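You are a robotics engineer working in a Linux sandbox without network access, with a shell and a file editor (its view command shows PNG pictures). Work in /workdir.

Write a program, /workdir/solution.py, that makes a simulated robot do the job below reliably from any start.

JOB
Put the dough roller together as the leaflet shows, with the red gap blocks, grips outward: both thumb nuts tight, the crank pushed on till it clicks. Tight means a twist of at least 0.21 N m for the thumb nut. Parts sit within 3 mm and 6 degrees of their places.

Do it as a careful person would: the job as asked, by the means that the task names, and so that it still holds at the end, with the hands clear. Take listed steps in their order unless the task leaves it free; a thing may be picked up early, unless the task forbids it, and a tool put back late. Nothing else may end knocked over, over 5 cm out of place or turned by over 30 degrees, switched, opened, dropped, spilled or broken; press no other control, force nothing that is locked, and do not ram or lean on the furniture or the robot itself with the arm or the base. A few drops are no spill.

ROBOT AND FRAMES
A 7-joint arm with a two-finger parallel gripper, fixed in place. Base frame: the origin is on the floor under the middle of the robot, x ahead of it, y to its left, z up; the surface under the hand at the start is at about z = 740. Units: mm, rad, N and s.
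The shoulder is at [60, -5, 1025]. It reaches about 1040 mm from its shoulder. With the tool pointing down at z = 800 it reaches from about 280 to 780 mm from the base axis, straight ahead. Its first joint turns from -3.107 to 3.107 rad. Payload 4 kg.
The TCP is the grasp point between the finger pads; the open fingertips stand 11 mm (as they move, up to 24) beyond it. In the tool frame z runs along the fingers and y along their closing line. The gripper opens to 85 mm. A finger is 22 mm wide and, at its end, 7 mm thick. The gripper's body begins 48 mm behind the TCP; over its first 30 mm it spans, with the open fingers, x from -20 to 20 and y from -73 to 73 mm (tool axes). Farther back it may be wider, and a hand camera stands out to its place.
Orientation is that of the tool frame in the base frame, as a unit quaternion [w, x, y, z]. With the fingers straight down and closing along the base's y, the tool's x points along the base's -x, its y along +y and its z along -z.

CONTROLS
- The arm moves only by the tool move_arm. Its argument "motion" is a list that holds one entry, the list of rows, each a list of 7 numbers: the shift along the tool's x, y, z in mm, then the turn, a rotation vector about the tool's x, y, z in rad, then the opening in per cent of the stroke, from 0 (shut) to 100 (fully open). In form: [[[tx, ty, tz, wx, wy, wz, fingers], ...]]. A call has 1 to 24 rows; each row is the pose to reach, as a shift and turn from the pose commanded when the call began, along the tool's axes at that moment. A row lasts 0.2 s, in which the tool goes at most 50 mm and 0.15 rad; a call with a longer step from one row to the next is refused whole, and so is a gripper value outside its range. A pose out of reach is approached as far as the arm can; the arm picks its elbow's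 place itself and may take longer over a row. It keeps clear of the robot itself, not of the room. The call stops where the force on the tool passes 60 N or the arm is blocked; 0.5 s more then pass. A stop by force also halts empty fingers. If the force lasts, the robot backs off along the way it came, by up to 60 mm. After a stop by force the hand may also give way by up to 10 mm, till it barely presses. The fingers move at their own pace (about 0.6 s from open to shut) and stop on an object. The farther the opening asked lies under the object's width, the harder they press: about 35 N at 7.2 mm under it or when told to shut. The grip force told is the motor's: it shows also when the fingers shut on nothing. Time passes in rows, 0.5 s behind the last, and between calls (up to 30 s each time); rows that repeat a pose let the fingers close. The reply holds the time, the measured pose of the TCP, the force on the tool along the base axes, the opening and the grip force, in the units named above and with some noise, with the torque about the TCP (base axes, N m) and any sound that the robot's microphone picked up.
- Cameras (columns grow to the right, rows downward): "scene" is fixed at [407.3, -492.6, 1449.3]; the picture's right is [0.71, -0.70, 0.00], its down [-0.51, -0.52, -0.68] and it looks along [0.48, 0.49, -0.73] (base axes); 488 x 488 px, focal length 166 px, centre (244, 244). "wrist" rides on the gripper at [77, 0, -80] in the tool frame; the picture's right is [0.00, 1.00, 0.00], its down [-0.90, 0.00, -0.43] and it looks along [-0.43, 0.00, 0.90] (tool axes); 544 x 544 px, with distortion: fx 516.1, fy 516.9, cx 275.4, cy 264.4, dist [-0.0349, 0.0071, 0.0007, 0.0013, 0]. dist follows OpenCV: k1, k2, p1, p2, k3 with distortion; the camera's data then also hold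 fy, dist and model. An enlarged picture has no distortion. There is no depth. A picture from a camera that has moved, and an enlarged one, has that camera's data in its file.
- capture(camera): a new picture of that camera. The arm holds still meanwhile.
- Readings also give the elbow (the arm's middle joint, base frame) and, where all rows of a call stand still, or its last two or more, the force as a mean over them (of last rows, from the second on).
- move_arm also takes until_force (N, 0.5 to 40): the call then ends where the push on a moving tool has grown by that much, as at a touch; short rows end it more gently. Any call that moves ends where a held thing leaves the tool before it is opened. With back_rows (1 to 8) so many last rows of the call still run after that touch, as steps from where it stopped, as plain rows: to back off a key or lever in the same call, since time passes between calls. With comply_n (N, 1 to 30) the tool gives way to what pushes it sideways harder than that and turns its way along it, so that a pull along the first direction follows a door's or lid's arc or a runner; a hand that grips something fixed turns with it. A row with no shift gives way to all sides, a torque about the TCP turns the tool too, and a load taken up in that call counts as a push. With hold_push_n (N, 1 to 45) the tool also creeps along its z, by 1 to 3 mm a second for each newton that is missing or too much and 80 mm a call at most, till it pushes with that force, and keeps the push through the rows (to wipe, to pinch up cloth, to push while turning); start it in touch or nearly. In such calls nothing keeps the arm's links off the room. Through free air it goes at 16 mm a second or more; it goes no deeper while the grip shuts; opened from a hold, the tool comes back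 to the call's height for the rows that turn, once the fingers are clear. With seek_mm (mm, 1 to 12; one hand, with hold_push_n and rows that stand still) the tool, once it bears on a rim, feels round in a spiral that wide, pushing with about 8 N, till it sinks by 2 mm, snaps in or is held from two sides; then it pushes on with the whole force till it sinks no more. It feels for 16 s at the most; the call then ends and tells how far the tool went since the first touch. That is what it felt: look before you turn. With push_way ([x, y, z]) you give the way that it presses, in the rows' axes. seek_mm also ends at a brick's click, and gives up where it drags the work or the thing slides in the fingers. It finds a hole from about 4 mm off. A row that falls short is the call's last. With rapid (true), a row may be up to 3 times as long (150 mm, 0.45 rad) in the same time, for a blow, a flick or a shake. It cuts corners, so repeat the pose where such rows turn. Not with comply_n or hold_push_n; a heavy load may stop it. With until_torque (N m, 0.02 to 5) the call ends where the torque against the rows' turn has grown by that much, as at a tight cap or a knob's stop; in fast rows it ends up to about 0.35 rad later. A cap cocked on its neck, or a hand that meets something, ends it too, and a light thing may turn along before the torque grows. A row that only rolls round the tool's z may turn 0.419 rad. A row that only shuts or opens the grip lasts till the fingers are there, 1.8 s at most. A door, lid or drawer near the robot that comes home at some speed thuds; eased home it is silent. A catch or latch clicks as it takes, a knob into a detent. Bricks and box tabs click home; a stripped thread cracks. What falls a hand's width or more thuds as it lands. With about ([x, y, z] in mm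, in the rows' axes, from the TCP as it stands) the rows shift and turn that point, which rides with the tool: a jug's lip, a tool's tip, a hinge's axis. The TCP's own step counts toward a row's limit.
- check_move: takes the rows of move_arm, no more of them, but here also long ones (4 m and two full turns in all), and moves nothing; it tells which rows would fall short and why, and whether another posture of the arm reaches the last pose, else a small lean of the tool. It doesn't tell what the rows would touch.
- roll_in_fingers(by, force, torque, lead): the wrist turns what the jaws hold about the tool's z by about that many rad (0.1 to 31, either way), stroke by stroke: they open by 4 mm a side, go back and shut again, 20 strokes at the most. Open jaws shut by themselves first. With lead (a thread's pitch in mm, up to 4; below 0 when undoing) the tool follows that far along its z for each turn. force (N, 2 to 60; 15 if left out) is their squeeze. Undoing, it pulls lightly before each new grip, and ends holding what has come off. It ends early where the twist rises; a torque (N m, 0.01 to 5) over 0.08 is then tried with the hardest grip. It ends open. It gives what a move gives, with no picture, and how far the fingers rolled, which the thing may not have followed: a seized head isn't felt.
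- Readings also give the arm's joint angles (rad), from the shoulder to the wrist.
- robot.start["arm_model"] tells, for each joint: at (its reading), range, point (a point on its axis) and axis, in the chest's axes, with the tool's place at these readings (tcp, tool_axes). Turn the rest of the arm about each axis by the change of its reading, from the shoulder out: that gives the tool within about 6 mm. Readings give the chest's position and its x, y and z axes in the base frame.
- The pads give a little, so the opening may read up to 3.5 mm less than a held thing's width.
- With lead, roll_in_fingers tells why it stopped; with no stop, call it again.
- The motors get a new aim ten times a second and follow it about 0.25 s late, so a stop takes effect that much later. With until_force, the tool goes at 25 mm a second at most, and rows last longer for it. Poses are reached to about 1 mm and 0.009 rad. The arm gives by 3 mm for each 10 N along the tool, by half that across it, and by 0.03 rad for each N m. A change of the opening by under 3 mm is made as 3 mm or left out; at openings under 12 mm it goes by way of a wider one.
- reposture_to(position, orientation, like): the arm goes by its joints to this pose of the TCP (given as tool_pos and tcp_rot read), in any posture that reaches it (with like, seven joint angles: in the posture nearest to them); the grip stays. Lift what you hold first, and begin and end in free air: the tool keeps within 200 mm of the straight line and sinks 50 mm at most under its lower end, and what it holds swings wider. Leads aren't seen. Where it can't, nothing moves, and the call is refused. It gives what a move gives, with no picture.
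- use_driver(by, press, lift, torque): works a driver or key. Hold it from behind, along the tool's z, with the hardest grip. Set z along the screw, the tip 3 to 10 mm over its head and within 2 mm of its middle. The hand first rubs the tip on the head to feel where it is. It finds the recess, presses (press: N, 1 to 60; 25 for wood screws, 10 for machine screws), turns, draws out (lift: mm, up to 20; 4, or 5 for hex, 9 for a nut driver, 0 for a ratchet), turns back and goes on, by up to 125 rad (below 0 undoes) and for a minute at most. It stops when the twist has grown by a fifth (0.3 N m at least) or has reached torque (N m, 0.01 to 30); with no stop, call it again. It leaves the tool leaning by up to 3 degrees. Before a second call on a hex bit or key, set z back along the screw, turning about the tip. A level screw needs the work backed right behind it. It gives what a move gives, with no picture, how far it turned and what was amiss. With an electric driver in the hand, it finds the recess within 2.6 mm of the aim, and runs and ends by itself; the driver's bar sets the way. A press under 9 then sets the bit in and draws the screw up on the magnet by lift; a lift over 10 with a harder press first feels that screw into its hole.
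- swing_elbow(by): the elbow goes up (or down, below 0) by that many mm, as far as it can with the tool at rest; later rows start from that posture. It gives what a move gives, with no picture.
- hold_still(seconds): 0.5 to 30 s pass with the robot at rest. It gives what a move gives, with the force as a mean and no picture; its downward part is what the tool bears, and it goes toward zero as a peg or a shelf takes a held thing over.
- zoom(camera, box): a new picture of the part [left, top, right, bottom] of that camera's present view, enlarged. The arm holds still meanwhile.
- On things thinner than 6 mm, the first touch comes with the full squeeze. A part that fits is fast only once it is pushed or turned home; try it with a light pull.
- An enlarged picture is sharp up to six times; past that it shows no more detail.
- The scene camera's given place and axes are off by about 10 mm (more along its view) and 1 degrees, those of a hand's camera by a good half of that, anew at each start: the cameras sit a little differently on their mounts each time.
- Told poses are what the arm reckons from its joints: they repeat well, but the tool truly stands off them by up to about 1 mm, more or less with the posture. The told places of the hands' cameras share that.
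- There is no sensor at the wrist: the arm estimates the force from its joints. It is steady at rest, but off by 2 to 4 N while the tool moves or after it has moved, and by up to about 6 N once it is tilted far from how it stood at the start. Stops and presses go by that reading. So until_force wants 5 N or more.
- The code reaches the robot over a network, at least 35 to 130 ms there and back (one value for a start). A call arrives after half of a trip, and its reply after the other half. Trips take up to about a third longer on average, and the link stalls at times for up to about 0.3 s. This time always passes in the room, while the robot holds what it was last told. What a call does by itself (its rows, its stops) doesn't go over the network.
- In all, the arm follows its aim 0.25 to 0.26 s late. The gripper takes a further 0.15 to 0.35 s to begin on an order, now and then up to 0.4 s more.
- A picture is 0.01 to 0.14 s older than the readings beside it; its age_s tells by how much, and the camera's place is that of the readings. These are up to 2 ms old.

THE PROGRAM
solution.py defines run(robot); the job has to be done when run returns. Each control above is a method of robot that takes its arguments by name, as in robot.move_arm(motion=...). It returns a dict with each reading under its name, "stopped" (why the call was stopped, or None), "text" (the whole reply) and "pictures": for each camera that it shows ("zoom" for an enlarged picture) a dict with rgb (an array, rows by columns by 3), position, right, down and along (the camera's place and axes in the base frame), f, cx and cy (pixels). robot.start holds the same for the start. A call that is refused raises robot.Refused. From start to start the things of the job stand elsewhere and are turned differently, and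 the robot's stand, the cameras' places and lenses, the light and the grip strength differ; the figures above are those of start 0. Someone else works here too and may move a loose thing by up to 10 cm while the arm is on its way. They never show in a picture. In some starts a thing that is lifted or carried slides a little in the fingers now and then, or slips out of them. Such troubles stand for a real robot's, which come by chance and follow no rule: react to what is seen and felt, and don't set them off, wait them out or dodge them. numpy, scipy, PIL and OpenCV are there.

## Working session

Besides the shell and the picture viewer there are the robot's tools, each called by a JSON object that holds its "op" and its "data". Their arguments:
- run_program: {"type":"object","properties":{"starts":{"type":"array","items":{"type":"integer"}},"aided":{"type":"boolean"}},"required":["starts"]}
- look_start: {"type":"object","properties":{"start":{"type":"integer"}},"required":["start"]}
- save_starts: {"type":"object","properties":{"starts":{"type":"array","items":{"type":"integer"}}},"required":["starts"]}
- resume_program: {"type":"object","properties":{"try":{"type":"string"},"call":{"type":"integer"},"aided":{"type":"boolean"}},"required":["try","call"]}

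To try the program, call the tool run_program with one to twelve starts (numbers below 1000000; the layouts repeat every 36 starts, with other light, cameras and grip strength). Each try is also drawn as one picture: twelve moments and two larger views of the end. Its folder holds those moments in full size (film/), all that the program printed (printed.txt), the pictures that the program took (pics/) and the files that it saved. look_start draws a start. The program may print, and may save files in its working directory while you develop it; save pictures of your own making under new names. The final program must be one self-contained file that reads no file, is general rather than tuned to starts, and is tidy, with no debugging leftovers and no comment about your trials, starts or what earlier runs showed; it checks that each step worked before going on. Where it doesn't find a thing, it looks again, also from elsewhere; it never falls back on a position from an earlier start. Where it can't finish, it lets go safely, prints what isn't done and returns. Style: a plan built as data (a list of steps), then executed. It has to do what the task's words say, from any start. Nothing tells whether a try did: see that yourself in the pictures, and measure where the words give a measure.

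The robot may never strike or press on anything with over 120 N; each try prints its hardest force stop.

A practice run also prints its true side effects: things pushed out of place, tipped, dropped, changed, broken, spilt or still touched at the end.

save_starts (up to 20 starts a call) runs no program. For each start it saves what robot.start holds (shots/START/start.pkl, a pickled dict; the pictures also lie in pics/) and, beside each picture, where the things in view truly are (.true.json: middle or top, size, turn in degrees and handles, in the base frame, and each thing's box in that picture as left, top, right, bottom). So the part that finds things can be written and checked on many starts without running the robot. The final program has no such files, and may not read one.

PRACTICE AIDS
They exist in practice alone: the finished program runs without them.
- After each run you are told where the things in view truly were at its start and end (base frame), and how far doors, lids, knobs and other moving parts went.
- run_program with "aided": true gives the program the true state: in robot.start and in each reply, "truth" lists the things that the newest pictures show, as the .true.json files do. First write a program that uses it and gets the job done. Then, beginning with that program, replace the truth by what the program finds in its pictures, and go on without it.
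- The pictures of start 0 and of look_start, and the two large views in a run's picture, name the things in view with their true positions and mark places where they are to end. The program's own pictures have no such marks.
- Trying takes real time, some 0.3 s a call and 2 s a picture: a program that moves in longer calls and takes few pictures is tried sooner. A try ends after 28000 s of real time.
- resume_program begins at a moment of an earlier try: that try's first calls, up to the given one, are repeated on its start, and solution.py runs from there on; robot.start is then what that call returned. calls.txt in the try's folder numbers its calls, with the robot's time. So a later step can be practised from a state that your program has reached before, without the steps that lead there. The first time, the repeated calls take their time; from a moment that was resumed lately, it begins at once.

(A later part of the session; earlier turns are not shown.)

{"op": "run_program", "data": {"starts": [0,1,2,3,4,5,6,7,8,9,10,11], "aided": true}}

```text
start 0: the program ran to its end; ended at 100 s after 96 calls; force stops 0; side effects: none; picture: runs/012_start0/film.png
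truly, at the start (base frame, mm): dough roller frame middle [535.0, -82.0, 813.0], turned 77.0 degrees; steel roller middle [664.0, -340.0, 768.0], turned 0.0 degrees; wooden roller middle [589.0, -350.0, 768.0], turned 0.0 degrees; feed table middle [437.0, -354.0, 770.0], turned -38.0 degrees; red gap block middle [454.0, 133.0, 764.0], turned 53.0 degrees; red gap block middle [555.0, 111.0, 750.0], turned 170.0 degrees; top bridge middle [452.0, 262.0, 765.0], turned -83.0 degrees; thumb nut middle [687.0, 147.0, 757.0], turned -149.0 degrees; thumb nut middle [628.0, 68.0, 747.0], turned 101.0 degrees; roller crank middle [554.0, 247.0, 761.0], turned -178.0 degrees; crank board middle [570.0, 244.0, 745.0], turned 92.0 degrees; dough roller leaflet middle [305.0, -63.0, 873.0], turned 92.0 degrees; blue gap block middle [614.0, 277.0, 763.0], turned -88.0 degrees; blue gap block middle [612.0, 334.0, 763.0], turned 92.0 degrees
truly, at the end (base frame, mm): dough roller frame middle [535.0, -82.0, 813.0], turned 77.0 degrees; steel roller middle [664.0, -340.0, 768.0], turned 0.0 degrees; wooden roller middle [589.0, -350.0, 768.0], turned 0.0 degrees; feed table middle [437.0, -354.0, 770.0], turned -38.0 degrees; red gap block middle [454.0, 133.0, 764.0], turned 53.0 degrees; red gap block middle [555.0, 111.0, 750.0], turned 170.0 degrees; top bridge middle [452.0, 262.0, 765.0], turned -83.0 degrees; roller crank middle [554.0, 247.0, 761.0], turned -178.0 degrees; crank board middle [570.0, 244.0, 745.0], turned 92.0 degrees; blue gap block middle [614.0, 277.0, 763.0], turned -88.0 degrees; blue gap block middle [612.0, 334.0, 763.0], turned 92.0 degrees; dough roller leaflet middle [305.0, -63.0, 873.0], turned 92.0 degrees

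start 1: the program ran to its end; ended at 114 s after 98 calls; force stops 0; side effects: none; picture: runs/012_start1/film.png
truly, at the start (base frame, mm): dough roller frame middle [649.0, -39.0, 813.0], turned 86.0 degrees; steel roller middle [664.0, -294.0, 768.0], turned 3.0 degrees; wooden roller middle [590.0, -308.0, 768.0], turned 4.0 degrees; feed table middle [545.0, -407.0, 768.0], turned -53.0 degrees; red gap block middle [548.0, 403.0, 764.0], turned -164.0 degrees; top bridge middle [427.0, 382.0, 760.0], turned -74.0 degrees; roller crank middle [552.0, 306.0, 761.0], turned -177.0 degrees; roller board middle [570.0, -300.0, 755.0], turned 93.0 degrees; dough roller leaflet middle [302.0, -9.0, 873.0], turned 92.0 degrees
truly, at the end (base frame, mm): dough roller frame middle [649.0, -39.0, 813.0], turned 86.0 degrees; steel roller middle [664.0, -294.0, 768.0], turned 3.0 degrees; wooden roller middle [590.0, -308.0, 768.0], turned 4.0 degrees; feed table middle [545.0, -407.0, 768.0], turned -53.0 degrees; red gap block middle [548.0, 403.0, 764.0], turned -164.0 degrees; red gap block middle [651.0, 357.0, 764.0], turned 154.0 degrees; top bridge middle [427.0, 382.0, 760.0], turned -74.0 degrees; thumb nut middle [657.0, 197.0, 757.0], turned -162.0 degrees; roller crank middle [552.0, 306.0, 761.0], turned -177.0 degrees; blue gap block middle [609.0, 394.0, 763.0], turned 93.0 degrees; blue gap block middle [611.0, 337.0, 763.0], turned -87.0 degrees; crank board middle [568.0, 303.0, 745.0], turned 93.0 degrees

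start 2: the program ran to its end; ended at 109 s after 101 calls; force stops 0; side effects: none; picture: runs/012_start2/film.png
truly, at the start (base frame, mm): dough roller frame middle [538.0, -65.0, 813.0], turned -64.0 degrees; steel roller middle [664.0, -387.0, 768.0], turned 0.0 degrees; wooden roller middle [589.0, -398.0, 768.0], turned 0.0 degrees; feed table middle [470.0, -425.0, 789.0], turned -170.0 degrees; red gap block middle [489.0, 243.0, 764.0], turned -111.0 degrees; red gap block middle [573.0, 256.0, 764.0], turned 79.0 degrees; top bridge middle [404.0, 223.0, 755.0], turned 88.0 degrees; roller crank middle [555.0, 183.0, 761.0], turned 180.0 degrees; blue gap block middle [615.0, 269.0, 763.0], turned 90.0 degrees; crank board middle [570.0, 180.0, 745.0], turned 90.0 degrees; blue gap block middle [615.0, 211.0, 763.0], turned -90.0 degrees
truly, at the end (base frame, mm): dough roller frame middle [538.0, -65.0, 813.0], turned -64.0 degrees; steel roller middle [664.0, -387.0, 768.0], turned 0.0 degrees; wooden roller middle [589.0, -398.0, 768.0], turned 0.0 degrees; feed table middle [470.0, -425.0, 789.0], turned -170.0 degrees; red gap block middle [489.0, 243.0, 764.0], turned -111.0 degrees; red gap block middle [573.0, 256.0, 764.0], turned 79.0 degrees; top bridge middle [404.0, 223.0, 755.0], turned 88.0 degrees; roller crank middle [555.0, 183.0, 761.0], turned 180.0 degrees; blue gap block middle [615.0, 269.0, 763.0], turned 90.0 degrees; blue gap block middle [615.0, 211.0, 763.0], turned -90.0 degrees; crank board middle [570.0, 180.0, 745.0], turned 90.0 degrees
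no reach [ 578. -310. 1198.] 33.72891763423905 0.04126559952038633 would fall short: row 2 (row 2: joint 6 at its end (1 is at the shoulder); short by 6.0 mm and 0.0 rad; no clear posture reaches the last pose from here; it does with the tool turned by [0.0, -0.262, 0.0] rad about the base axes)

start 3: the program ran to its end; ended at 114 s after 104 calls; force stops 0; side effects: none; picture: runs/012_start3/film.png
truly, at the start (base frame, mm): dough roller frame middle [617.0, 70.0, 813.0], turned 177.0 degrees; steel roller middle [710.0, -230.0, 768.0], turned -2.0 degrees; wooden roller middle [635.0, -238.0, 768.0], turned -2.0 degrees; feed table middle [485.0, -284.0, 789.0], turned 76.0 degrees; red gap block middle [597.0, 244.0, 764.0], turned 146.0 degrees; red gap block middle [666.0, 237.0, 764.0], turned 128.0 degrees; top bridge middle [500.0, 380.0, 760.0], turned -80.0 degrees; thumb nut middle [716.0, 181.0, 747.0], turned 24.0 degrees; thumb nut middle [796.0, 239.0, 747.0], turned -38.0 degrees; roller crank middle [605.0, 333.0, 761.0], turned 180.0 degrees; dough roller leaflet middle [352.0, 12.0, 873.0], turned 89.0 degrees; crank board middle [620.0, 330.0, 745.0], turned 90.0 degrees; blue gap block middle [665.0, 361.0, 763.0], turned -90.0 degrees; blue gap block middle [665.0, 419.0, 763.0], turned 90.0 degrees
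truly, at the end (base frame, mm): dough roller frame middle [617.0, 70.0, 813.0], turned 177.0 degrees; steel roller middle [710.0, -230.0, 768.0], turned -2.0 degrees; wooden roller middle [635.0, -238.0, 768.0], turned -2.0 degrees; feed table middle [485.0, -284.0, 789.0], turned 76.0 degrees; top bridge middle [500.0, 380.0, 760.0], turned -80.0 degrees; roller crank middle [605.0, 333.0, 761.0], turned 180.0 degrees; blue gap block middle [665.0, 419.0, 763.0], turned 90.0 degrees; crank board middle [620.0, 330.0, 745.0], turned 90.0 degrees; dough roller leaflet middle [352.0, 12.0, 873.0], turned 89.0 degrees

start 4: the program ran to its end; ended at 110 s after 100 calls; force stops 0; side effects: none; picture: runs/012_start4/film.png
truly, at the start (base frame, mm): dough roller frame middle [528.0, 7.0, 813.0], turned -122.0 degrees; steel roller middle [664.0, -240.0, 768.0], turned 0.0 degrees; wooden roller middle [589.0, -250.0, 768.0], turned 0.0 degrees; feed table middle [476.0, -309.0, 789.0], turned -15.0 degrees; red gap block middle [542.0, 244.0, 764.0], turned 63.0 degrees; red gap block middle [659.0, 401.0, 764.0], turned -69.0 degrees; top bridge middle [472.0, 330.0, 765.0], turned 90.0 degrees; thumb nut middle [734.0, 184.0, 747.0], turned -34.0 degrees; thumb nut middle [680.0, 294.0, 757.0], turned -43.0 degrees; roller crank middle [554.0, 333.0, 761.0], turned 180.0 degrees; roller board middle [570.0, -240.0, 755.0], turned 90.0 degrees; dough roller leaflet middle [305.0, 40.0, 873.0], turned 90.0 degrees
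truly, at the end (base frame, mm): dough roller frame middle [528.0, 7.0, 813.0], turned -122.0 degrees; feed table middle [476.0, -309.0, 789.0], turned -15.0 degrees; red gap block middle [542.0, 244.0, 764.0], turned 63.0 degrees; red gap block middle [659.0, 401.0, 764.0], turned -69.0 degrees; top bridge middle [472.0, 330.0, 765.0], turned 90.0 degrees; thumb nut middle [734.0, 184.0, 747.0], turned -34.0 degrees; thumb nut middle [680.0, 294.0, 757.0], turned -43.0 degrees; roller crank middle [554.0, 333.0, 761.0], turned 180.0 degrees; blue gap block middle [615.0, 361.0, 763.0], turned -90.0 degrees; blue gap block middle [615.0, 419.0, 763.0], turned 90.0 degrees; crank board middle [570.0, 330.0, 745.0], turned 90.0 degrees

start 5: the program ran to its end; ended at 116 s after 102 calls; force stops 0; side effects: none; picture: runs/012_start5/film.png
truly, at the start (base frame, mm): dough roller frame middle [613.0, -135.0, 813.0], turned 76.0 degrees; steel roller middle [714.0, -390.0, 768.0], turned 0.0 degrees; wooden roller middle [639.0, -400.0, 768.0], turned 0.0 degrees; feed table middle [506.0, -345.0, 789.0], turned -106.0 degrees; red gap block middle [617.0, 51.0, 750.0], turned 44.0 degrees; red gap block middle [617.0, 256.0, 764.0], turned -112.0 degrees; top bridge middle [472.0, 228.0, 760.0], turned -145.0 degrees; thumb nut middle [736.0, 192.0, 757.0], turned -97.0 degrees; thumb nut middle [701.0, 28.0, 747.0], turned 122.0 degrees; roller crank middle [605.0, 183.0, 761.0], turned 180.0 degrees; dough roller leaflet middle [355.0, -110.0, 873.0], turned 90.0 degrees; crank board middle [620.0, 180.0, 745.0], turned 90.0 degrees; blue gap block middle [665.0, 211.0, 763.0], turned -90.0 degrees; blue gap block middle [665.0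, 269.0, 763.0], turned 90.0 degrees
truly, at the end (base frame, mm): dough roller frame middle [613.0, -135.0, 813.0], turned 76.0 degrees; steel roller middle [714.0, -390.0, 768.0], turned 0.0 degrees; wooden roller middle [639.0, -400.0, 768.0], turned 0.0 degrees; feed table middle [506.0, -345.0, 789.0], turned -106.0 degrees; red gap block middle [617.0, 51.0, 750.0], turned 44.0 degrees; red gap block middle [617.0, 256.0, 764.0], turned -112.0 degrees; top bridge middle [472.0, 228.0, 760.0], turned -145.0 degrees; thumb nut middle [736.0, 192.0, 757.0], turned -97.0 degrees; thumb nut middle [701.0, 28.0, 747.0], turned 122.0 degrees; roller crank middle [605.0, 183.0, 761.0], turned 180.0 degrees; blue gap block middle [665.0, 269.0, 763.0], turned 90.0 degrees; blue gap block middle [665.0, 211.0, 763.0], turned -90.0 degrees; crank board middle [620.0, 180.0, 745.0], turned 90.0 degrees

start 6: the program ran to its end; ended at 107 s after 100 calls; force stops 0; side effects: none; picture: runs/012_start6/film.png
truly, at the start (base frame, mm): dough roller frame middle [612.0, -80.0, 813.0], turned -93.0 degrees; steel roller middle [713.0, -352.0, 768.0], turned 2.0 degrees; wooden roller middle [639.0, -365.0, 768.0], turned 2.0 degrees; feed table middle [560.0, -301.0, 789.0], turned -107.0 degrees; red gap block middle [661.0, 154.0, 764.0], turned -93.0 degrees; red gap block middle [549.0, 95.0, 750.0], turned 22.0 degrees; top bridge middle [523.0, 250.0, 765.0], turned 87.0 degrees; thumb nut middle [774.0, 175.0, 747.0], turned 86.0 degrees; thumb nut middle [695.0, 202.0, 757.0], turned 164.0 degrees; roller crank middle [606.0, 250.0, 761.0], turned 177.0 degrees; dough roller leaflet middle [355.0, -69.0, 873.0], turned 92.0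 degrees; crank board middle [621.0, 245.0, 745.0], turned 87.0 degrees; blue gap block middle [670.0, 332.0, 763.0], turned 87.0 degrees
truly, at the end (base frame, mm): dough roller frame middle [612.0, -80.0, 813.0], turned -93.0 degrees; steel roller middle [713.0, -352.0, 768.0], turned 2.0 degrees; wooden roller middle [639.0, -365.0, 768.0], turned 2.0 degrees; feed table middle [560.0, -301.0, 789.0], turned -107.0 degrees; red gap block middle [661.0, 154.0, 764.0], turned -93.0 degrees; red gap block middle [549.0, 95.0, 750.0], turned 22.0 degrees; top bridge middle [523.0, 250.0, 765.0], turned 87.0 degrees; thumb nut middle [774.0, 175.0, 747.0], turned 86.0 degrees; thumb nut middle [695.0, 202.0, 757.0], turned 164.0 degrees; roller crank middle [606.0, 250.0, 761.0], turned 177.0 degrees; blue gap block middle [667.0, 274.0, 763.0], turned -93.0 degrees; blue gap block middle [670.0, 332.0, 763.0], turned 87.0 degrees; crank board middle [621.0, 245.0, 745.0], turned 87.0 degrees; dough roller leaflet middle [355.0, -69.0, 873.0], turned 92.0 degrees

start 7: the program ran to its end; ended at 110 s after 100 calls; force stops 0; side effects: none; picture: runs/012_start7/film.png
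truly, at the start (base frame, mm): dough roller frame middle [602.0, -52.0, 813.0], turned 178.0 degrees; steel roller middle [711.0, -340.0, 768.0], turned -4.0 degrees; wooden roller middle [635.0, -345.0, 768.0], turned -4.0 degrees; feed table middle [485.0, -368.0, 775.0], turned 178.0 degrees; red gap block middle [602.0, 85.0, 750.0], turned -22.0 degrees; red gap block middle [722.0, 311.0, 764.0], turned 7.0 degrees; top bridge middle [513.0, 236.0, 765.0], turned 89.0 degrees; thumb nut middle [786.0, 169.0, 747.0], turned 138.0 degrees; thumb nut middle [708.0, 78.0, 747.0], turned -119.0 degrees; roller crank middle [596.0, 239.0, 761.0], turned 179.0 degrees; dough roller leaflet middle [355.0, -60.0, 873.0], turned 90.0 degrees; roller board middle [617.0, -333.0, 755.0], turned 86.0 degrees
truly, at the end (base frame, mm): dough roller frame middle [602.0, -52.0, 813.0], turned 178.0 degrees; steel roller middle [711.0, -340.0, 768.0], turned -4.0 degrees; wooden roller middle [635.0, -345.0, 768.0], turned -4.0 degrees; feed table middle [485.0, -368.0, 775.0], turned 178.0 degrees; red gap block middle [602.0, 85.0, 750.0], turned -22.0 degrees; red gap block middle [722.0, 311.0, 764.0], turned 7.0 degrees; top bridge middle [513.0, 236.0, 765.0], turned 89.0 degrees; thumb nut middle [786.0, 169.0, 747.0], turned 138.0 degrees; thumb nut middle [708.0, 78.0, 747.0], turned -119.0 degrees; roller crank middle [596.0, 239.0, 761.0], turned 179.0 degrees; blue gap block middle [656.0, 266.0, 763.0], turned -91.0 degrees; blue gap block middle [657.0, 323.0, 763.0], turned 89.0 degrees; crank board middle [611.0, 235.0, 745.0], turned 89.0 degrees

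start 8: the program ran to its end; ended at 106 s after 100 calls; force stops 0; side effects: none; picture: runs/012_start8/film.png
truly, at the start (base frame, mm): dough roller frame middle [627.0, -52.0, 813.0], turned 21.0 degrees; steel roller middle [714.0, -340.0, 768.0], turned 0.0 degrees; wooden roller middle [639.0, -350.0, 768.0], turned 0.0 degrees; feed table middle [491.0, -410.0, 784.0], turned 51.0 degrees; red gap block middle [633.0, 159.0, 764.0], turned 135.0 degrees; red gap block middle [745.0, 269.0, 764.0], turned 96.0 degrees; top bridge middle [506.0, 175.0, 760.0], turned 88.0 degrees; thumb nut middle [824.0, 66.0, 747.0], turned -18.0 degrees; thumb nut middle [714.0, 168.0, 757.0], turned -159.0 degrees; roller crank middle [605.0, 233.0, 761.0], turned 180.0 degrees; dough roller leaflet middle [355.0, -60.0, 873.0], turned 90.0 degrees; roller board middle [620.0, -340.0, 755.0], turned 90.0 degrees
truly, at the end (base frame, mm): dough roller frame middle [627.0, -52.0, 813.0], turned 21.0 degrees; steel roller middle [714.0, -340.0, 768.0], turned 0.0 degrees; wooden roller middle [639.0, -350.0, 768.0], turned 0.0 degrees; feed table middle [491.0, -410.0, 784.0], turned 51.0 degrees; red gap block middle [633.0, 159.0, 764.0], turned 135.0 degrees; red gap block middle [745.0, 269.0, 764.0], turned 96.0 degrees; top bridge middle [506.0, 175.0, 760.0], turned 88.0 degrees; thumb nut middle [824.0, 66.0, 747.0], turned -18.0 degrees; thumb nut middle [714.0, 168.0, 757.0], turned -159.0 degrees; roller crank middle [605.0, 233.0, 761.0], turned 180.0 degrees; blue gap block middle [665.0, 261.0, 763.0], turned -90.0 degrees; blue gap block middle [665.0, 319.0, 763.0], turned 90.0 degrees; crank board middle [620.0, 230.0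, 745.0], turned 90.0 degrees

start 9: the program ran to its end; ended at 112 s after 97 calls; force stops 0; side effects: none; picture: runs/012_start9/film.png
truly, at the start (base frame, mm): dough roller frame middle [661.0, 84.0, 813.0], turned -90.0 degrees; steel roller middle [538.0, 409.0, 768.0], turned 178.0 degrees; wooden roller middle [613.0, 416.0, 768.0], turned 178.0 degrees; feed table middle [754.0, 297.0, 762.0], turned -97.0 degrees; red gap block middle [514.0, -239.0, 764.0], turned -169.0 degrees; red gap block middle [647.0, -82.0, 764.0], turned -111.0 degrees; top bridge middle [732.0, -165.0, 765.0], turned -90.0 degrees; thumb nut middle [558.0, -115.0, 757.0], turned -104.0 degrees; thumb nut middle [475.0, -121.0, 747.0], turned 149.0 degrees; roller crank middle [650.0, -169.0, 761.0], turned 0.0 degrees
truly, at the end (base frame, mm): dough roller frame middle [661.0, 84.0, 813.0], turned -90.0 degrees; steel roller middle [538.0, 409.0, 768.0], turned 178.0 degrees; wooden roller middle [613.0, 416.0, 768.0], turned 178.0 degrees; feed table middle [754.0, 297.0, 762.0], turned -97.0 degrees; red gap block middle [514.0, -239.0, 764.0], turned -169.0 degrees; red gap block middle [647.0, -82.0, 764.0], turned -111.0 degrees; top bridge middle [732.0, -165.0, 765.0], turned -90.0 degrees; thumb nut middle [558.0, -115.0, 757.0], turned -104.0 degrees; thumb nut middle [475.0, -121.0, 747.0], turned 149.0 degrees; roller crank middle [650.0, -169.0, 761.0], turned 0.0 degrees; roller board middle [632.0, 405.0, 755.0], turned -92.0 degrees; dough roller leaflet middle [899.0, 129.0, 873.0], turned -91.0 degrees

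start 10: the program ran to its end; ended at 113 s after 103 calls; force stops 0; side effects: none; picture: runs/012_start10/film.png
truly, at the start (base frame, mm): dough roller frame middle [608.0, 31.0, 813.0], turned -173.0 degrees; steel roller middle [713.0, -273.0, 768.0], turned -4.0 degrees; wooden roller middle [637.0, -278.0, 768.0], turned -4.0 degrees; feed table middle [556.0, -220.0, 789.0], turned 81.0 degrees; red gap block middle [658.0, 257.0, 764.0], turned -90.0 degrees; red gap block middle [600.0, 251.0, 764.0], turned -25.0 degrees; top bridge middle [507.0, 335.0, 765.0], turned 90.0 degrees; thumb nut middle [762.0, 192.0, 747.0], turned 175.0 degrees; thumb nut middle [710.0, 183.0, 747.0], turned 39.0 degrees; roller crank middle [598.0, 350.0, 761.0], turned 180.0 degrees; dough roller leaflet middle [347.0, 5.0, 873.0], turned 90.0 degrees; crank board middle [613.0, 347.0, 745.0], turned 90.0 degrees; roller board middle [619.0, -266.0, 755.0], turned 86.0 degrees
truly, at the end (base frame, mm): dough roller frame middle [608.0, 31.0, 813.0], turned -173.0 degrees; steel roller middle [713.0, -273.0, 768.0], turned -4.0 degrees; wooden roller middle [637.0, -278.0, 768.0], turned -4.0 degrees; feed table middle [556.0, -220.0, 789.0], turned 81.0 degrees; red gap block middle [658.0, 257.0, 764.0], turned -90.0 degrees; red gap block middle [600.0, 251.0, 764.0], turned -25.0 degrees; top bridge middle [507.0, 335.0, 765.0], turned 90.0 degrees; thumb nut middle [710.0, 183.0, 747.0], turned 39.0 degrees; roller crank middle [598.0, 350.0, 761.0], turned 180.0 degrees; blue gap block middle [658.0, 378.0, 763.0], turned -90.0 degrees; blue gap block middle [658.0, 435.0, 763.0], turned 90.0 degrees; crank board middle [613.0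, 347.0, 745.0], turned 90.0 degrees

start 11: the program ran to its end; ended at 120 s after 100 calls; force stops 0; side effects: none; picture: runs/012_start11/film.png
truly, at the start (base frame, mm): dough roller frame middle [610.0, -66.0, 813.0], turned 166.0 degrees; steel roller middle [661.0, -340.0, 768.0], turned -1.0 degrees; wooden roller middle [586.0, -349.0, 768.0], turned -1.0 degrees; feed table middle [468.0, -360.0, 789.0], turned -105.0 degrees; red gap block middle [592.0, 111.0, 764.0], turned 161.0 degrees; red gap block middle [511.0, 140.0, 764.0], turned -90.0 degrees; top bridge middle [426.0, 286.0, 760.0], turned 118.0 degrees; thumb nut middle [728.0, 88.0, 747.0], turned -167.0 degrees; roller crank middle [544.0, 228.0, 761.0], turned 180.0 degrees; dough roller leaflet middle [305.0, -60.0, 873.0], turned 90.0 degrees; roller board middle [567.0, -338.0, 755.0], turned 89.0 degrees
truly, at the end (base frame, mm): dough roller frame middle [610.0, -66.0, 813.0], turned 166.0 degrees; steel roller middle [661.0, -340.0, 768.0], turned -1.0 degrees; wooden roller middle [586.0, -349.0, 768.0], turned -1.0 degrees; feed table middle [468.0, -360.0, 789.0], turned -105.0 degrees; red gap block middle [592.0, 111.0, 764.0], turned 161.0 degrees; red gap block middle [511.0, 140.0, 764.0], turned -90.0 degrees; top bridge middle [426.0, 286.0, 760.0], turned 118.0 degrees; roller crank middle [544.0, 228.0, 761.0], turned 180.0 degrees; crank board middle [559.0, 224.0, 745.0], turned 90.0 degrees; dough roller leaflet middle [305.0, -60.0, 873.0], turned 90.0 degrees
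```

```bash
cd /workdir && ls -la . src dev runs | head -120 && wc -l src/*.py dev/*.py
```

```text
.:
total 60
drwxr-xr-x  8 agent agent  4096 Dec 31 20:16 .
drwxr-xr-x 22 root  root   4096 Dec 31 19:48 ..
drwxr-xr-x  2 agent agent  4096 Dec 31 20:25 dev
drwxr-xr-x  2 agent agent  4096 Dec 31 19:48 pics
drwxr-xr-x 24 agent agent  4096 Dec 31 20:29 runs
drwxr-xr-x 38 agent agent  4096 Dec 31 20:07 shots
-rw-r--r--  1 agent agent 22940 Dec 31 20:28 solution.py
drwxr-xr-x  2 agent agent  4096 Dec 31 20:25 src
drwxr-xr-x  3 agent agent  4096 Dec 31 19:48 start0

dev:
total 21196
drwxr-xr-x 2 agent agent    4096 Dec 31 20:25 .
drwxr-xr-x 8 agent agent    4096 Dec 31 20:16 ..
-rw-r--r-- 1 agent agent    2779 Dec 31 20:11 base0.py
-rw-r--r-- 1 agent agent    3318 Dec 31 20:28 collect_main.py
-rw-r--r-- 1 agent agent    1238 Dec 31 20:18 d1.py
-rw-r--r-- 1 agent agent    2014 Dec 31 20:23 d2.py
-rw-r--r-- 1 agent agent    1837 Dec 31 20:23 d3.py
-rw-r--r-- 1 agent agent    5353 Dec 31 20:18 dims.py
-rw-r--r-- 1 agent agent  797474 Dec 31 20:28 m.png
-rw-r--r-- 1 agent agent  963245 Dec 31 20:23 m2.png
-rw-r--r-- 1 agent agent     646 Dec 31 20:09 mont.py
-rw-r--r-- 1 agent agent     256 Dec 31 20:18 mount9.npy
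-rw-r--r-- 1 agent agent     809 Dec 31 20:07 sheet.py
-rw-r--r-- 1 agent agent 3614733 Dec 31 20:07 sheet_scene0.png
-rw-r--r-- 1 agent agent 3627889 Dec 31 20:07 sheet_scene1.png
-rw-r--r-- 1 agent agent 3598961 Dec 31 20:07 sheet_scene2.png
-rw-r--r-- 1 agent agent 3014490 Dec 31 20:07 sheet_wrist0.png
-rw-r--r-- 1 agent agent 2940526 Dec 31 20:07 sheet_wrist1.png
-rw-r--r-- 1 agent agent 3081913 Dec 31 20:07 sheet_wrist2.png
-rw-r--r-- 1 agent agent     536 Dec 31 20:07 tab.py

runs:
total 96
drwxr-xr-x 24 agent agent 4096 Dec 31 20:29 .
drwxr-xr-x  8 agent agent 4096 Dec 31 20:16 ..
drwxr-xr-x  3 agent agent 4096 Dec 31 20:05 002_start1
drwxr-xr-x  4 agent agent 4096 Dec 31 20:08 004_start9
drwxr-xr-x  4 agent agent 4096 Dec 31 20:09 005_start9
drwxr-xr-x  4 agent agent 4096 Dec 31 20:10 006_start9
drwxr-xr-x  4 agent agent 4096 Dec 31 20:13 007_start9
drwxr-xr-x  4 agent agent 4096 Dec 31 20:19 008_start9
drwxr-xr-x  4 agent agent 4096 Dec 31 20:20 009_start9
drwxr-xr-x  4 agent agent 4096 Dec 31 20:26 010_start32
drwxr-xr-x  4 agent agent 4096 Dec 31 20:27 011_start13
drwxr-xr-x  4 agent agent 4096 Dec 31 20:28 011_start32
drwxr-xr-x  4 agent agent 4096 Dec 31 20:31 012_start0
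drwxr-xr-x  4 agent agent 4096 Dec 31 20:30 012_start1
drwxr-xr-x  4 agent agent 4096 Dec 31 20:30 012_start10
drwxr-xr-x  4 agent agent 4096 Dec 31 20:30 012_start11
drwxr-xr-x  4 agent agent 4096 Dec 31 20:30 012_start2
drwxr-xr-x  4 agent agent 4096 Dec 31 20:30 012_start3
drwxr-xr-x  4 agent agent 4096 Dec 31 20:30 012_start4
drwxr-xr-x  4 agent agent 4096 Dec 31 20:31 012_start5
drwxr-xr-x  4 agent agent 4096 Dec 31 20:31 012_start6
drwxr-xr-x  4 agent agent 4096 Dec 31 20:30 012_start7
drwxr-xr-x  4 agent agent 4096 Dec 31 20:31 012_start8
drwxr-xr-x  4 agent agent 4096 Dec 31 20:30 012_start9

src:
total 44
drwxr-xr-x 2 agent agent 4096 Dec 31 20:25 .
drwxr-xr-x 8 agent agent 4096 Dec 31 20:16 ..
-rw-r--r-- 1 agent agent 9256 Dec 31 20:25 a_geom.py
-rw-r--r-- 1 agent agent 4801 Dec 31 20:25 b_parts.py
-rw-r--r-- 1 agent agent 6709 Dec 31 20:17 c_edges.py
-rw-r--r-- 1 agent agent 5565 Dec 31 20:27 e_arm.py
  225 src/a_geom.py
  109 src/b_parts.py
  145 src/c_edges.py
  138 src/e_arm.py
   51 dev/base0.py
   55 dev/collect_main.py
   22 dev/d1.py
   35 dev/d2.py
   32 dev/d3.py
   94 dev/dims.py
   14 dev/mont.py
   13 dev/sheet.py
   11 dev/tab.py
  944 total
```

```bash
cd /workdir && cat src/a_geom.py src/b_parts.py
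```

```text
import itertools
from collections import namedtuple
from functools import lru_cache

import cv2
import numpy as np
from scipy.spatial.transform import Rotation

X, Y, Z = np.eye(3)


# ---------------------------------------------------------------- poses (4 x 4, mm)

def unit(v):
    v = np.asarray(v, float)
    return v / np.maximum(np.linalg.norm(v, axis=-1, keepdims=True), 1e-12)


def pose(rot=np.eye(3), at=(0, 0, 0)):
    T = np.eye(4)
    T[:3, :3], T[:3, 3] = rot, at
    return T


def shift(*v):
    return pose(at=np.ravel(v))


def turn(axis, degrees):
    return pose(Rotation.from_rotvec(unit(axis) * np.radians(degrees)).as_matrix())


def inv(T):
    return pose(T[:3, :3].T, -T[:3, :3].T @ T[:3, 3])


def apply(T, points):
    return np.asarray(points, float) @ T[:3, :3].T + T[:3, 3]


def rotvec(rot):
    return Rotation.from_matrix(rot[:3, :3]).as_rotvec()


def nudged(T, step):
    """T shifted by step[:3] and turned about its own origin by step[3:], in the outer axes."""
    return pose(Rotation.from_rotvec(step[3:]).as_matrix() @ T[:3, :3], T[:3, 3] + step[:3])


def offset(A, B):
    """The step that nudges A onto B."""
    return np.r_[B[:3, 3] - A[:3, 3], rotvec(B[:3, :3] @ A[:3, :3].T)]


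def gap(A, B):
    """Distance (mm) and angle (degrees) between two poses."""
    step = offset(A, B)
    return np.linalg.norm(step[:3]), np.degrees(np.linalg.norm(step[3:]))


def angle(a, b):
    return np.degrees(np.arccos(np.clip(unit(a) @ unit(b), -1, 1)))


def swing(a, b):
    """The least turn that takes direction a to direction b."""
    axis = np.cross(a, b)
    if np.linalg.norm(axis) < 1e-9:
        axis = np.cross(a, X if abs(a[0]) < 0.9 else Y)
    return turn(axis, angle(a, b))


def heading(v):
    return np.degrees(np.arctan2(v[1], v[0]))


# ---------------------------------------------------------------- shapes from convex solids

# edges: rows of start, end and the normals of the two faces; rods: rows of start, end, radius
Solid = namedtuple("Solid", "planes corners edges rods")
AXES = {"x": np.array([Y, Z, X]), "y": np.array([Z, X, Y]), "z": np.eye(3)}


def prism(outline, axis, lo, hi):
    """A convex outline (anticlockwise, in the two axes that follow `axis`) drawn from lo to hi."""
    u, v, w = AXES[axis]
    ring = np.array([a * u + b * v for a, b in outline])
    ahead = np.roll(ring, -1, 0)
    normals = unit(np.cross(ahead - ring, w))
    edges = []
    for i, (a, b, n) in enumerate(zip(ring, ahead, normals)):
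        edges += [(a + lo * w, b + lo * w, n, -w), (a + hi * w, b + hi * w, n, w),
                  (a + lo * w, a + hi * w, n, normals[i - 1])]
    planes = np.vstack([np.c_[normals, (normals * ring).sum(1)], [*w, hi], [*-w, -lo]])
    return Solid(planes, np.vstack([ring + lo * w, ring + hi * w]), edges, [])


def hull(points):
    points = np.array(points, np.float32)
    return cv2.convexHull(points)[:, 0].astype(float)


def box(x0, x1, y0, y1, z0, z1):
    (x0, x1), (y0, y1) = sorted((x0, x1)), sorted((y0, y1))
    return prism([(x0, y0), (x1, y0), (x1, y1), (x0, y1)], "z", z0, z1)


def circle(axis, centre, radius, level, n1, n2, count=48):
    """Edges round `axis`; n1 and n2 are the faces' normals as (radial, axial)."""
    u, v, w = AXES[axis]
    middle = centre[0] * u + centre[1] * v + level * w
    count = int(np.clip(radius * 3, 16, count))
    half = np.pi / count
    edges = []
    for a in np.arange(count) * 2 * half:
        out = np.cos(a) * u + np.sin(a) * v
        side = np.cross(w, out) * radius * half
        at = middle + radius * out
        edges.append((at - side, at + side, n1[0] * out + n1[1] * w, n2[0] * out + n2[1] * w))
    return edges


def rod(axis, centre, radius, lo, hi, bevel=(0, 0), bore=0):
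    """A cylinder with bevelled ends; a bore shows as a circle on both of them."""
    u, v, w = AXES[axis]
    middle = centre[0] * u + centre[1] * v
    a = np.arange(12) * np.pi / 6
    out = np.outer(np.cos(a), u) + np.outer(np.sin(a), v)
    planes = [np.c_[out, out @ middle + radius * np.cos(np.pi / 12)], [*w, hi], [*-w, -lo]]
    edges, corners = [], []
    for level, sign, cut in ((lo, -1, bevel[0]), (hi, 1, bevel[1])):
        corners += [middle + out * radius + (level - sign * cut) * w, middle + out * (radius - cut) + level * w]
        slope = unit([1, sign]) if cut else (1, 0)
        edges += circle(axis, centre, radius - cut, level, slope, (0, sign))
        if cut:
            edges += circle(axis, centre, radius, level - sign * cut, (1, 0), slope)
            normals = unit(out + sign * w)
            planes.append(np.c_[normals, (normals * corners[-1]).sum(1) - 0.04 * radius])
        if bore:
            edges += circle(axis, centre, bore, level, (0, sign), (0, sign))
    limb = (middle + (lo + bevel[0]) * w, middle + (hi - bevel[1]) * w, radius)
    return Solid(np.vstack(planes), np.vstack(corners), edges, [limb])


class Shape:
    """A union of convex solids, with points along its edges every `spacing` mm."""

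    def __init__(self, spacing, *solids):
        self.solids = solids
        self.planes = np.vstack([s.planes for s in solids])
        self.first_plane = np.cumsum([0] + [len(s.planes) for s in solids[:-1]])
        self.corners = np.vstack([s.corners for s in solids])
        self.low, self.high = self.corners.min(0), self.corners.max(0)
        self.middle = (self.low + self.high) / 2
        self.radius = np.linalg.norm(self.corners - self.middle, axis=1).max()

        def along(a, b):
            count = max(1, int(np.linalg.norm(b - a) / spacing + 0.377))
            return [(a + (b - a) * (k + 0.5) / count, unit(b - a)) for k in range(count)]

        marks = np.array([(p, t, n1, n2) for s in solids for a, b, n1, n2 in s.edges for p, t in along(a, b)])
        point, _, n1, n2 = marks.transpose(1, 0, 2)
        keep = self.distance(point) > -0.1
        for top, side in ((n1, n2), (n2, n1)):
            beyond = point + 0.5 * unit(side - top * (side * top).sum(1, keepdims=True))
            flush = (self.distance(beyond - 0.2 * top) < 0) & (self.distance(beyond + 0.2 * top) > 0)
            keep &= ~flush | ((top * side).sum(1) > 0.99)
        self.marks = marks[keep]
        self.limbs = np.array([(*p, *t, r) for s in solids for a, b, r in s.rods for p, t in along(a, b)]).reshape(-1, 7)
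        centre, axis, radius = self.limbs[:, :3], self.limbs[:, 3:6], self.limbs[:, 6:]
        u, v = np.roll(axis, 1, 1) * radius, np.roll(axis, 2, 1) * radius
        flanks = [centre + np.cos(a) * u + np.sin(a) * v for a in np.arange(8) * np.pi / 4]
        self.skin = np.vstack([self.corners, self.marks[:, 0], *flanks])

    def distance(self, points):
        """A lower bound of each point's distance from the shape; below 0 inside."""
        heights = points @ self.planes[:, :3].T - self.planes[:, 3]
        return np.maximum.reduceat(heights, self.first_plane, axis=1).min(1)

    def hides(self, eye, points, grow):
        """Which points the shape, grown by `grow` mm, hides from the eye."""
        room = self.planes[:, 3] + grow - self.planes[:, :3] @ eye
        rate = (points - eye) @ self.planes[:, :3].T
        rate[np.abs(rate) < 1e-9] = 1e-9
        reach = room / rate
        enter = np.maximum.reduceat(np.where(rate < 0, reach, 0), self.first_plane, axis=1)
        leave = np.minimum.reduceat(np.where(rate > 0, reach, 1), self.first_plane, axis=1)
        return (np.maximum(enter, 0) < np.minimum(leave, 1)).any(1)

    def outline(self, eye):
        """Edge points that show from the eye, their tangents, and which of them bound the shape."""
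        point, tangent, n1, n2 = self.marks.transpose(1, 0, 2)
        sight = unit(eye - point)
        f1, f2 = (n1 * sight).sum(1), (n2 * sight).sum(1)
        bounds = np.minimum(f1, f2) <= 0
        show = np.maximum(f1, f2) > 0.03
        points, tangents, bounding = [point[show]], [tangent[show]], [bounds[show]]
        centre, axis, radius = self.limbs[:, :3], self.limbs[:, 3:6], self.limbs[:, 6:]
        out = eye - centre
        out -= axis * (out * axis).sum(1, keepdims=True)
        ratio = radius / np.maximum(np.linalg.norm(out, axis=1, keepdims=True), 1.01 * radius)
        for sign in (-1, 1):
            points.append(centre + radius * (ratio * unit(out) + sign * np.sqrt(1 - ratio ** 2) * np.cross(axis, unit(out))))
            tangents.append(axis)
            bounding.append(np.ones(len(axis), bool))
        points, tangents, bounding = map(np.concatenate, (points, tangents, bounding))
        free = ~self.hides(eye, points, -0.15)
        return points[free], tangents[free], bounding[free]


def clearance(a, Ta, b, Tb, far=15):
    """About how far two shapes are apart, up to `far` mm; below 0 where they overlap."""
    if np.linalg.norm(apply(Ta, a.middle) - apply(Tb, b.middle)) > a.radius + b.radius + far:
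        return far
    least = far
    for shape, other, T in ((a, b, inv(Ta) @ Tb), (b, a, inv(Tb) @ Ta)):
        points = apply(T, other.skin)
        points = points[((points > shape.low - least) & (points < shape.high + least)).all(1)]
        if len(points):
            least = min(least, shape.distance(points).min())
    return least


def lowest(shape, T):
    return apply(T, shape.corners)[:, 2].min()


# ---------------------------------------------------------------- the parts and the hand
# The frame's axes: x along the rollers toward the crank, y from the sockets to the back, z up.

SLOT_Y, CHEEK_X, CHEEK_TOP, STUD_TOP, STUD_Y = 17.6, 75.0, 122.0, 146.0, 20.0
SOCKET_X, SOCKET_Y, SOCKET_TOP = 40.0, -39.4, 30.0
STEEL_Z, WOOD_Z = 59.0, 99.0
SIDES = (1, -1)


def frame_shape():
    solids = [box(-94.8, 94.8, -67.4, 67.4, 0.5, 11.7)]
    for side in SIDES:
        lo, hi = sorted((side * (CHEEK_X - 5.6), side * (CHEEK_X + 5.6)))
        outlines = [[(-40, 11.7), (40, 11.7), (31.6, 53), (-31.6, 53)]]
        post = [(6.7, 53), (31.6, 53), (31.6, 118.7), (29, CHEEK_TOP), (9.3, CHEEK_TOP), (6.7, 117.5)]
        outlines += [post, [(-y, z) for y, z in post[::-1]]]
        solids += [prism([(SLOT_Y + y, z) for y, z in outline], "x", lo, hi) for outline in outlines]
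        solids.append(rod("z", (side * CHEEK_X, SLOT_Y - side * STUD_Y), 4, CHEEK_TOP, STUD_TOP, (0, 1)))
        solids.append(rod("z", (side * SOCKET_X, SOCKET_Y), 8.5, 11.7, SOCKET_TOP, bore=6))
    return Shape(3, *solids)


def roller_shape(*more):
    return Shape(3, rod("x", (0, 0), 18, -62, 62, (1, 1)), rod("x", (0, 0), 9, -68.2, 68.2, (2.8, 2.8)),
                 rod("x", (0, 0), 6, -83, 83, (1, 1)), *more)


def block_shape(height):
    return Shape(1.5, box(-13.2, 0, -6, 6, 0, height), box(0, 3.4, -9.9, 9.9, 0.3, height),
                 box(3.4, 16, -7, 7, height - 16.9, height), box(-16, -13.2, -8.8, 8.8, 3.3, height - 5.8))


def bridge_shape():
    solids = [rod("x", (0, 7), 6.9, -63, 63)]
    for side in SIDES:
        solids += [box(side * 63.1, side * 87, -32, 32, 0, 7.8), box(side * 69, side * 81, -6, 6, -15.5, 0),
                   rod("z", (side * CHEEK_X, -side * STUD_Y), 5, 7.7, 7.8, bore=5)]
    return Shape(3, *solids)


def feed_shape():
    solids = [box(-57.8, 57.8, -26.9, 26.9, 58.2, 63)]
    for side in SIDES:
        solids += [box(side * 53.2, side * 57.8, -26.9, 26.9, 63, 77.9), rod("z", (side * SOCKET_X, 0), 4, 0, 58.2, (1.5, 0))]
    return Shape(3, *solids)


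def leaflet_shape():
    """A sheet that leans back from its foot at y = 0, with the space of its stand behind it."""
    wedge = prism([(0, 0), (193, 0), (153, 263), (150, 265), (0, 5)], "x", -210, 210)
    up, out = np.array([0, 0.5, 0.866]), np.array([0, -0.866, 0.5])
    sheet = [((-210, 0), (210, 0)), ((-210, 300), (210, 300)), ((-210, 0), (-210, 300)), ((210, 0), (210, 300))]
    edges = [(x0 * X + s0 * up + 5 * Z, x1 * X + s1 * up + 5 * Z, out, -out) for (x0, s0), (x1, s1) in sheet]
    return Shape(6, wedge._replace(edges=edges))


def board_shape(*more):
    return Shape(5, box(-115, 115, -140, 140, 0, 10), *more)


FRAME = frame_shape()
STEEL = roller_shape(rod("x", (0, 0), 5, 83, 103, (0, 1.5)))
WOOD = roller_shape()
RED, BLUE = block_shape(27.9), block_shape(25.5)
BRIDGE = bridge_shape()
NUT = Shape(1.5, rod("z", (0, 0), 14.75, 5, 15, bore=4), rod("z", (0, 0), 8, 0, 5, bore=4))
FEED = feed_shape()
CRANK = Shape(2, rod("x", (0, 0), 11, -22, 0, bore=7), box(-6.4, 0, 0, 42.8, -5.9, 5.9), rod("x", (37, 0), 10.7, 0, 45, (3.3, 2.2)))
LEAFLET = leaflet_shape()
FLAT_BOARD = board_shape()
ROLLER_BOARD = board_shape(*(rod("z", (side * 40, 70), 13, 10, 30, bore=4.8) for side in SIDES))

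STROKE = 85.0
CAMERA = pose(np.array([[0, -0.9028, -0.4301], [1, 0, 0], [0, -0.4301, 0.9028]]), (77, 0, -80))
DOWN = turn(Y, 180)


def fingertip(opening):
    """How far the fingertips stand beyond the TCP: they swing on links."""
    return np.sqrt(57.15 ** 2 - (opening / 2 - 5.1) ** 2) - 32.9


def pads(opening):
    half, tip = opening / 2, fingertip(opening)
    outline = [(tip - 37.4, -11), (tip - 3, -11), (tip, -8), (tip, 8), (tip - 3, 11), (tip - 37.4, 11)]
    return [prism(outline, "y", *sorted((side * half, side * (half + 6.6)))) for side in SIDES]


@lru_cache(None)
def fingers_shape(opening):
    half, tip = opening / 2, fingertip(opening)
    knuckle = np.array([55.3, -63.8]) + np.array([6.8, -23.8]) * opening / STROKE
    links = [(half + 1, tip - 38), (half + 14, tip - 38), (half + 32, tip - 46), knuckle + (7, 4), knuckle + (7, -7),
             (30, -95), (5, -80)]
    solids = pads(opening) + [box(-20, 20, -25, 25, -80, -48)]
    for side in SIDES:
        solids.append(box(-7.5, 7.5, side * (half + 6.6), side * (half + 13.4), tip - 38, tip - 4))
        solids.append(prism(hull([(side * y, z) for y, z in links]), "x", -19.5, 19.5))
    return Shape(4, *solids)


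def fingers(opening):
    return fingers_shape(round(float(np.clip(opening, 0, STROKE)) * 2) / 2)


WRIST = Shape(12, rod("z", (0, 0), 41, -140, -72), rod("z", (0, 0), 48, -360, -140), box(-62, -30, -22, 22, -122, -60),
              box(30, 103, -19, 19, -125, -66), box(30, 92, -47, 47, -170, -135))
```

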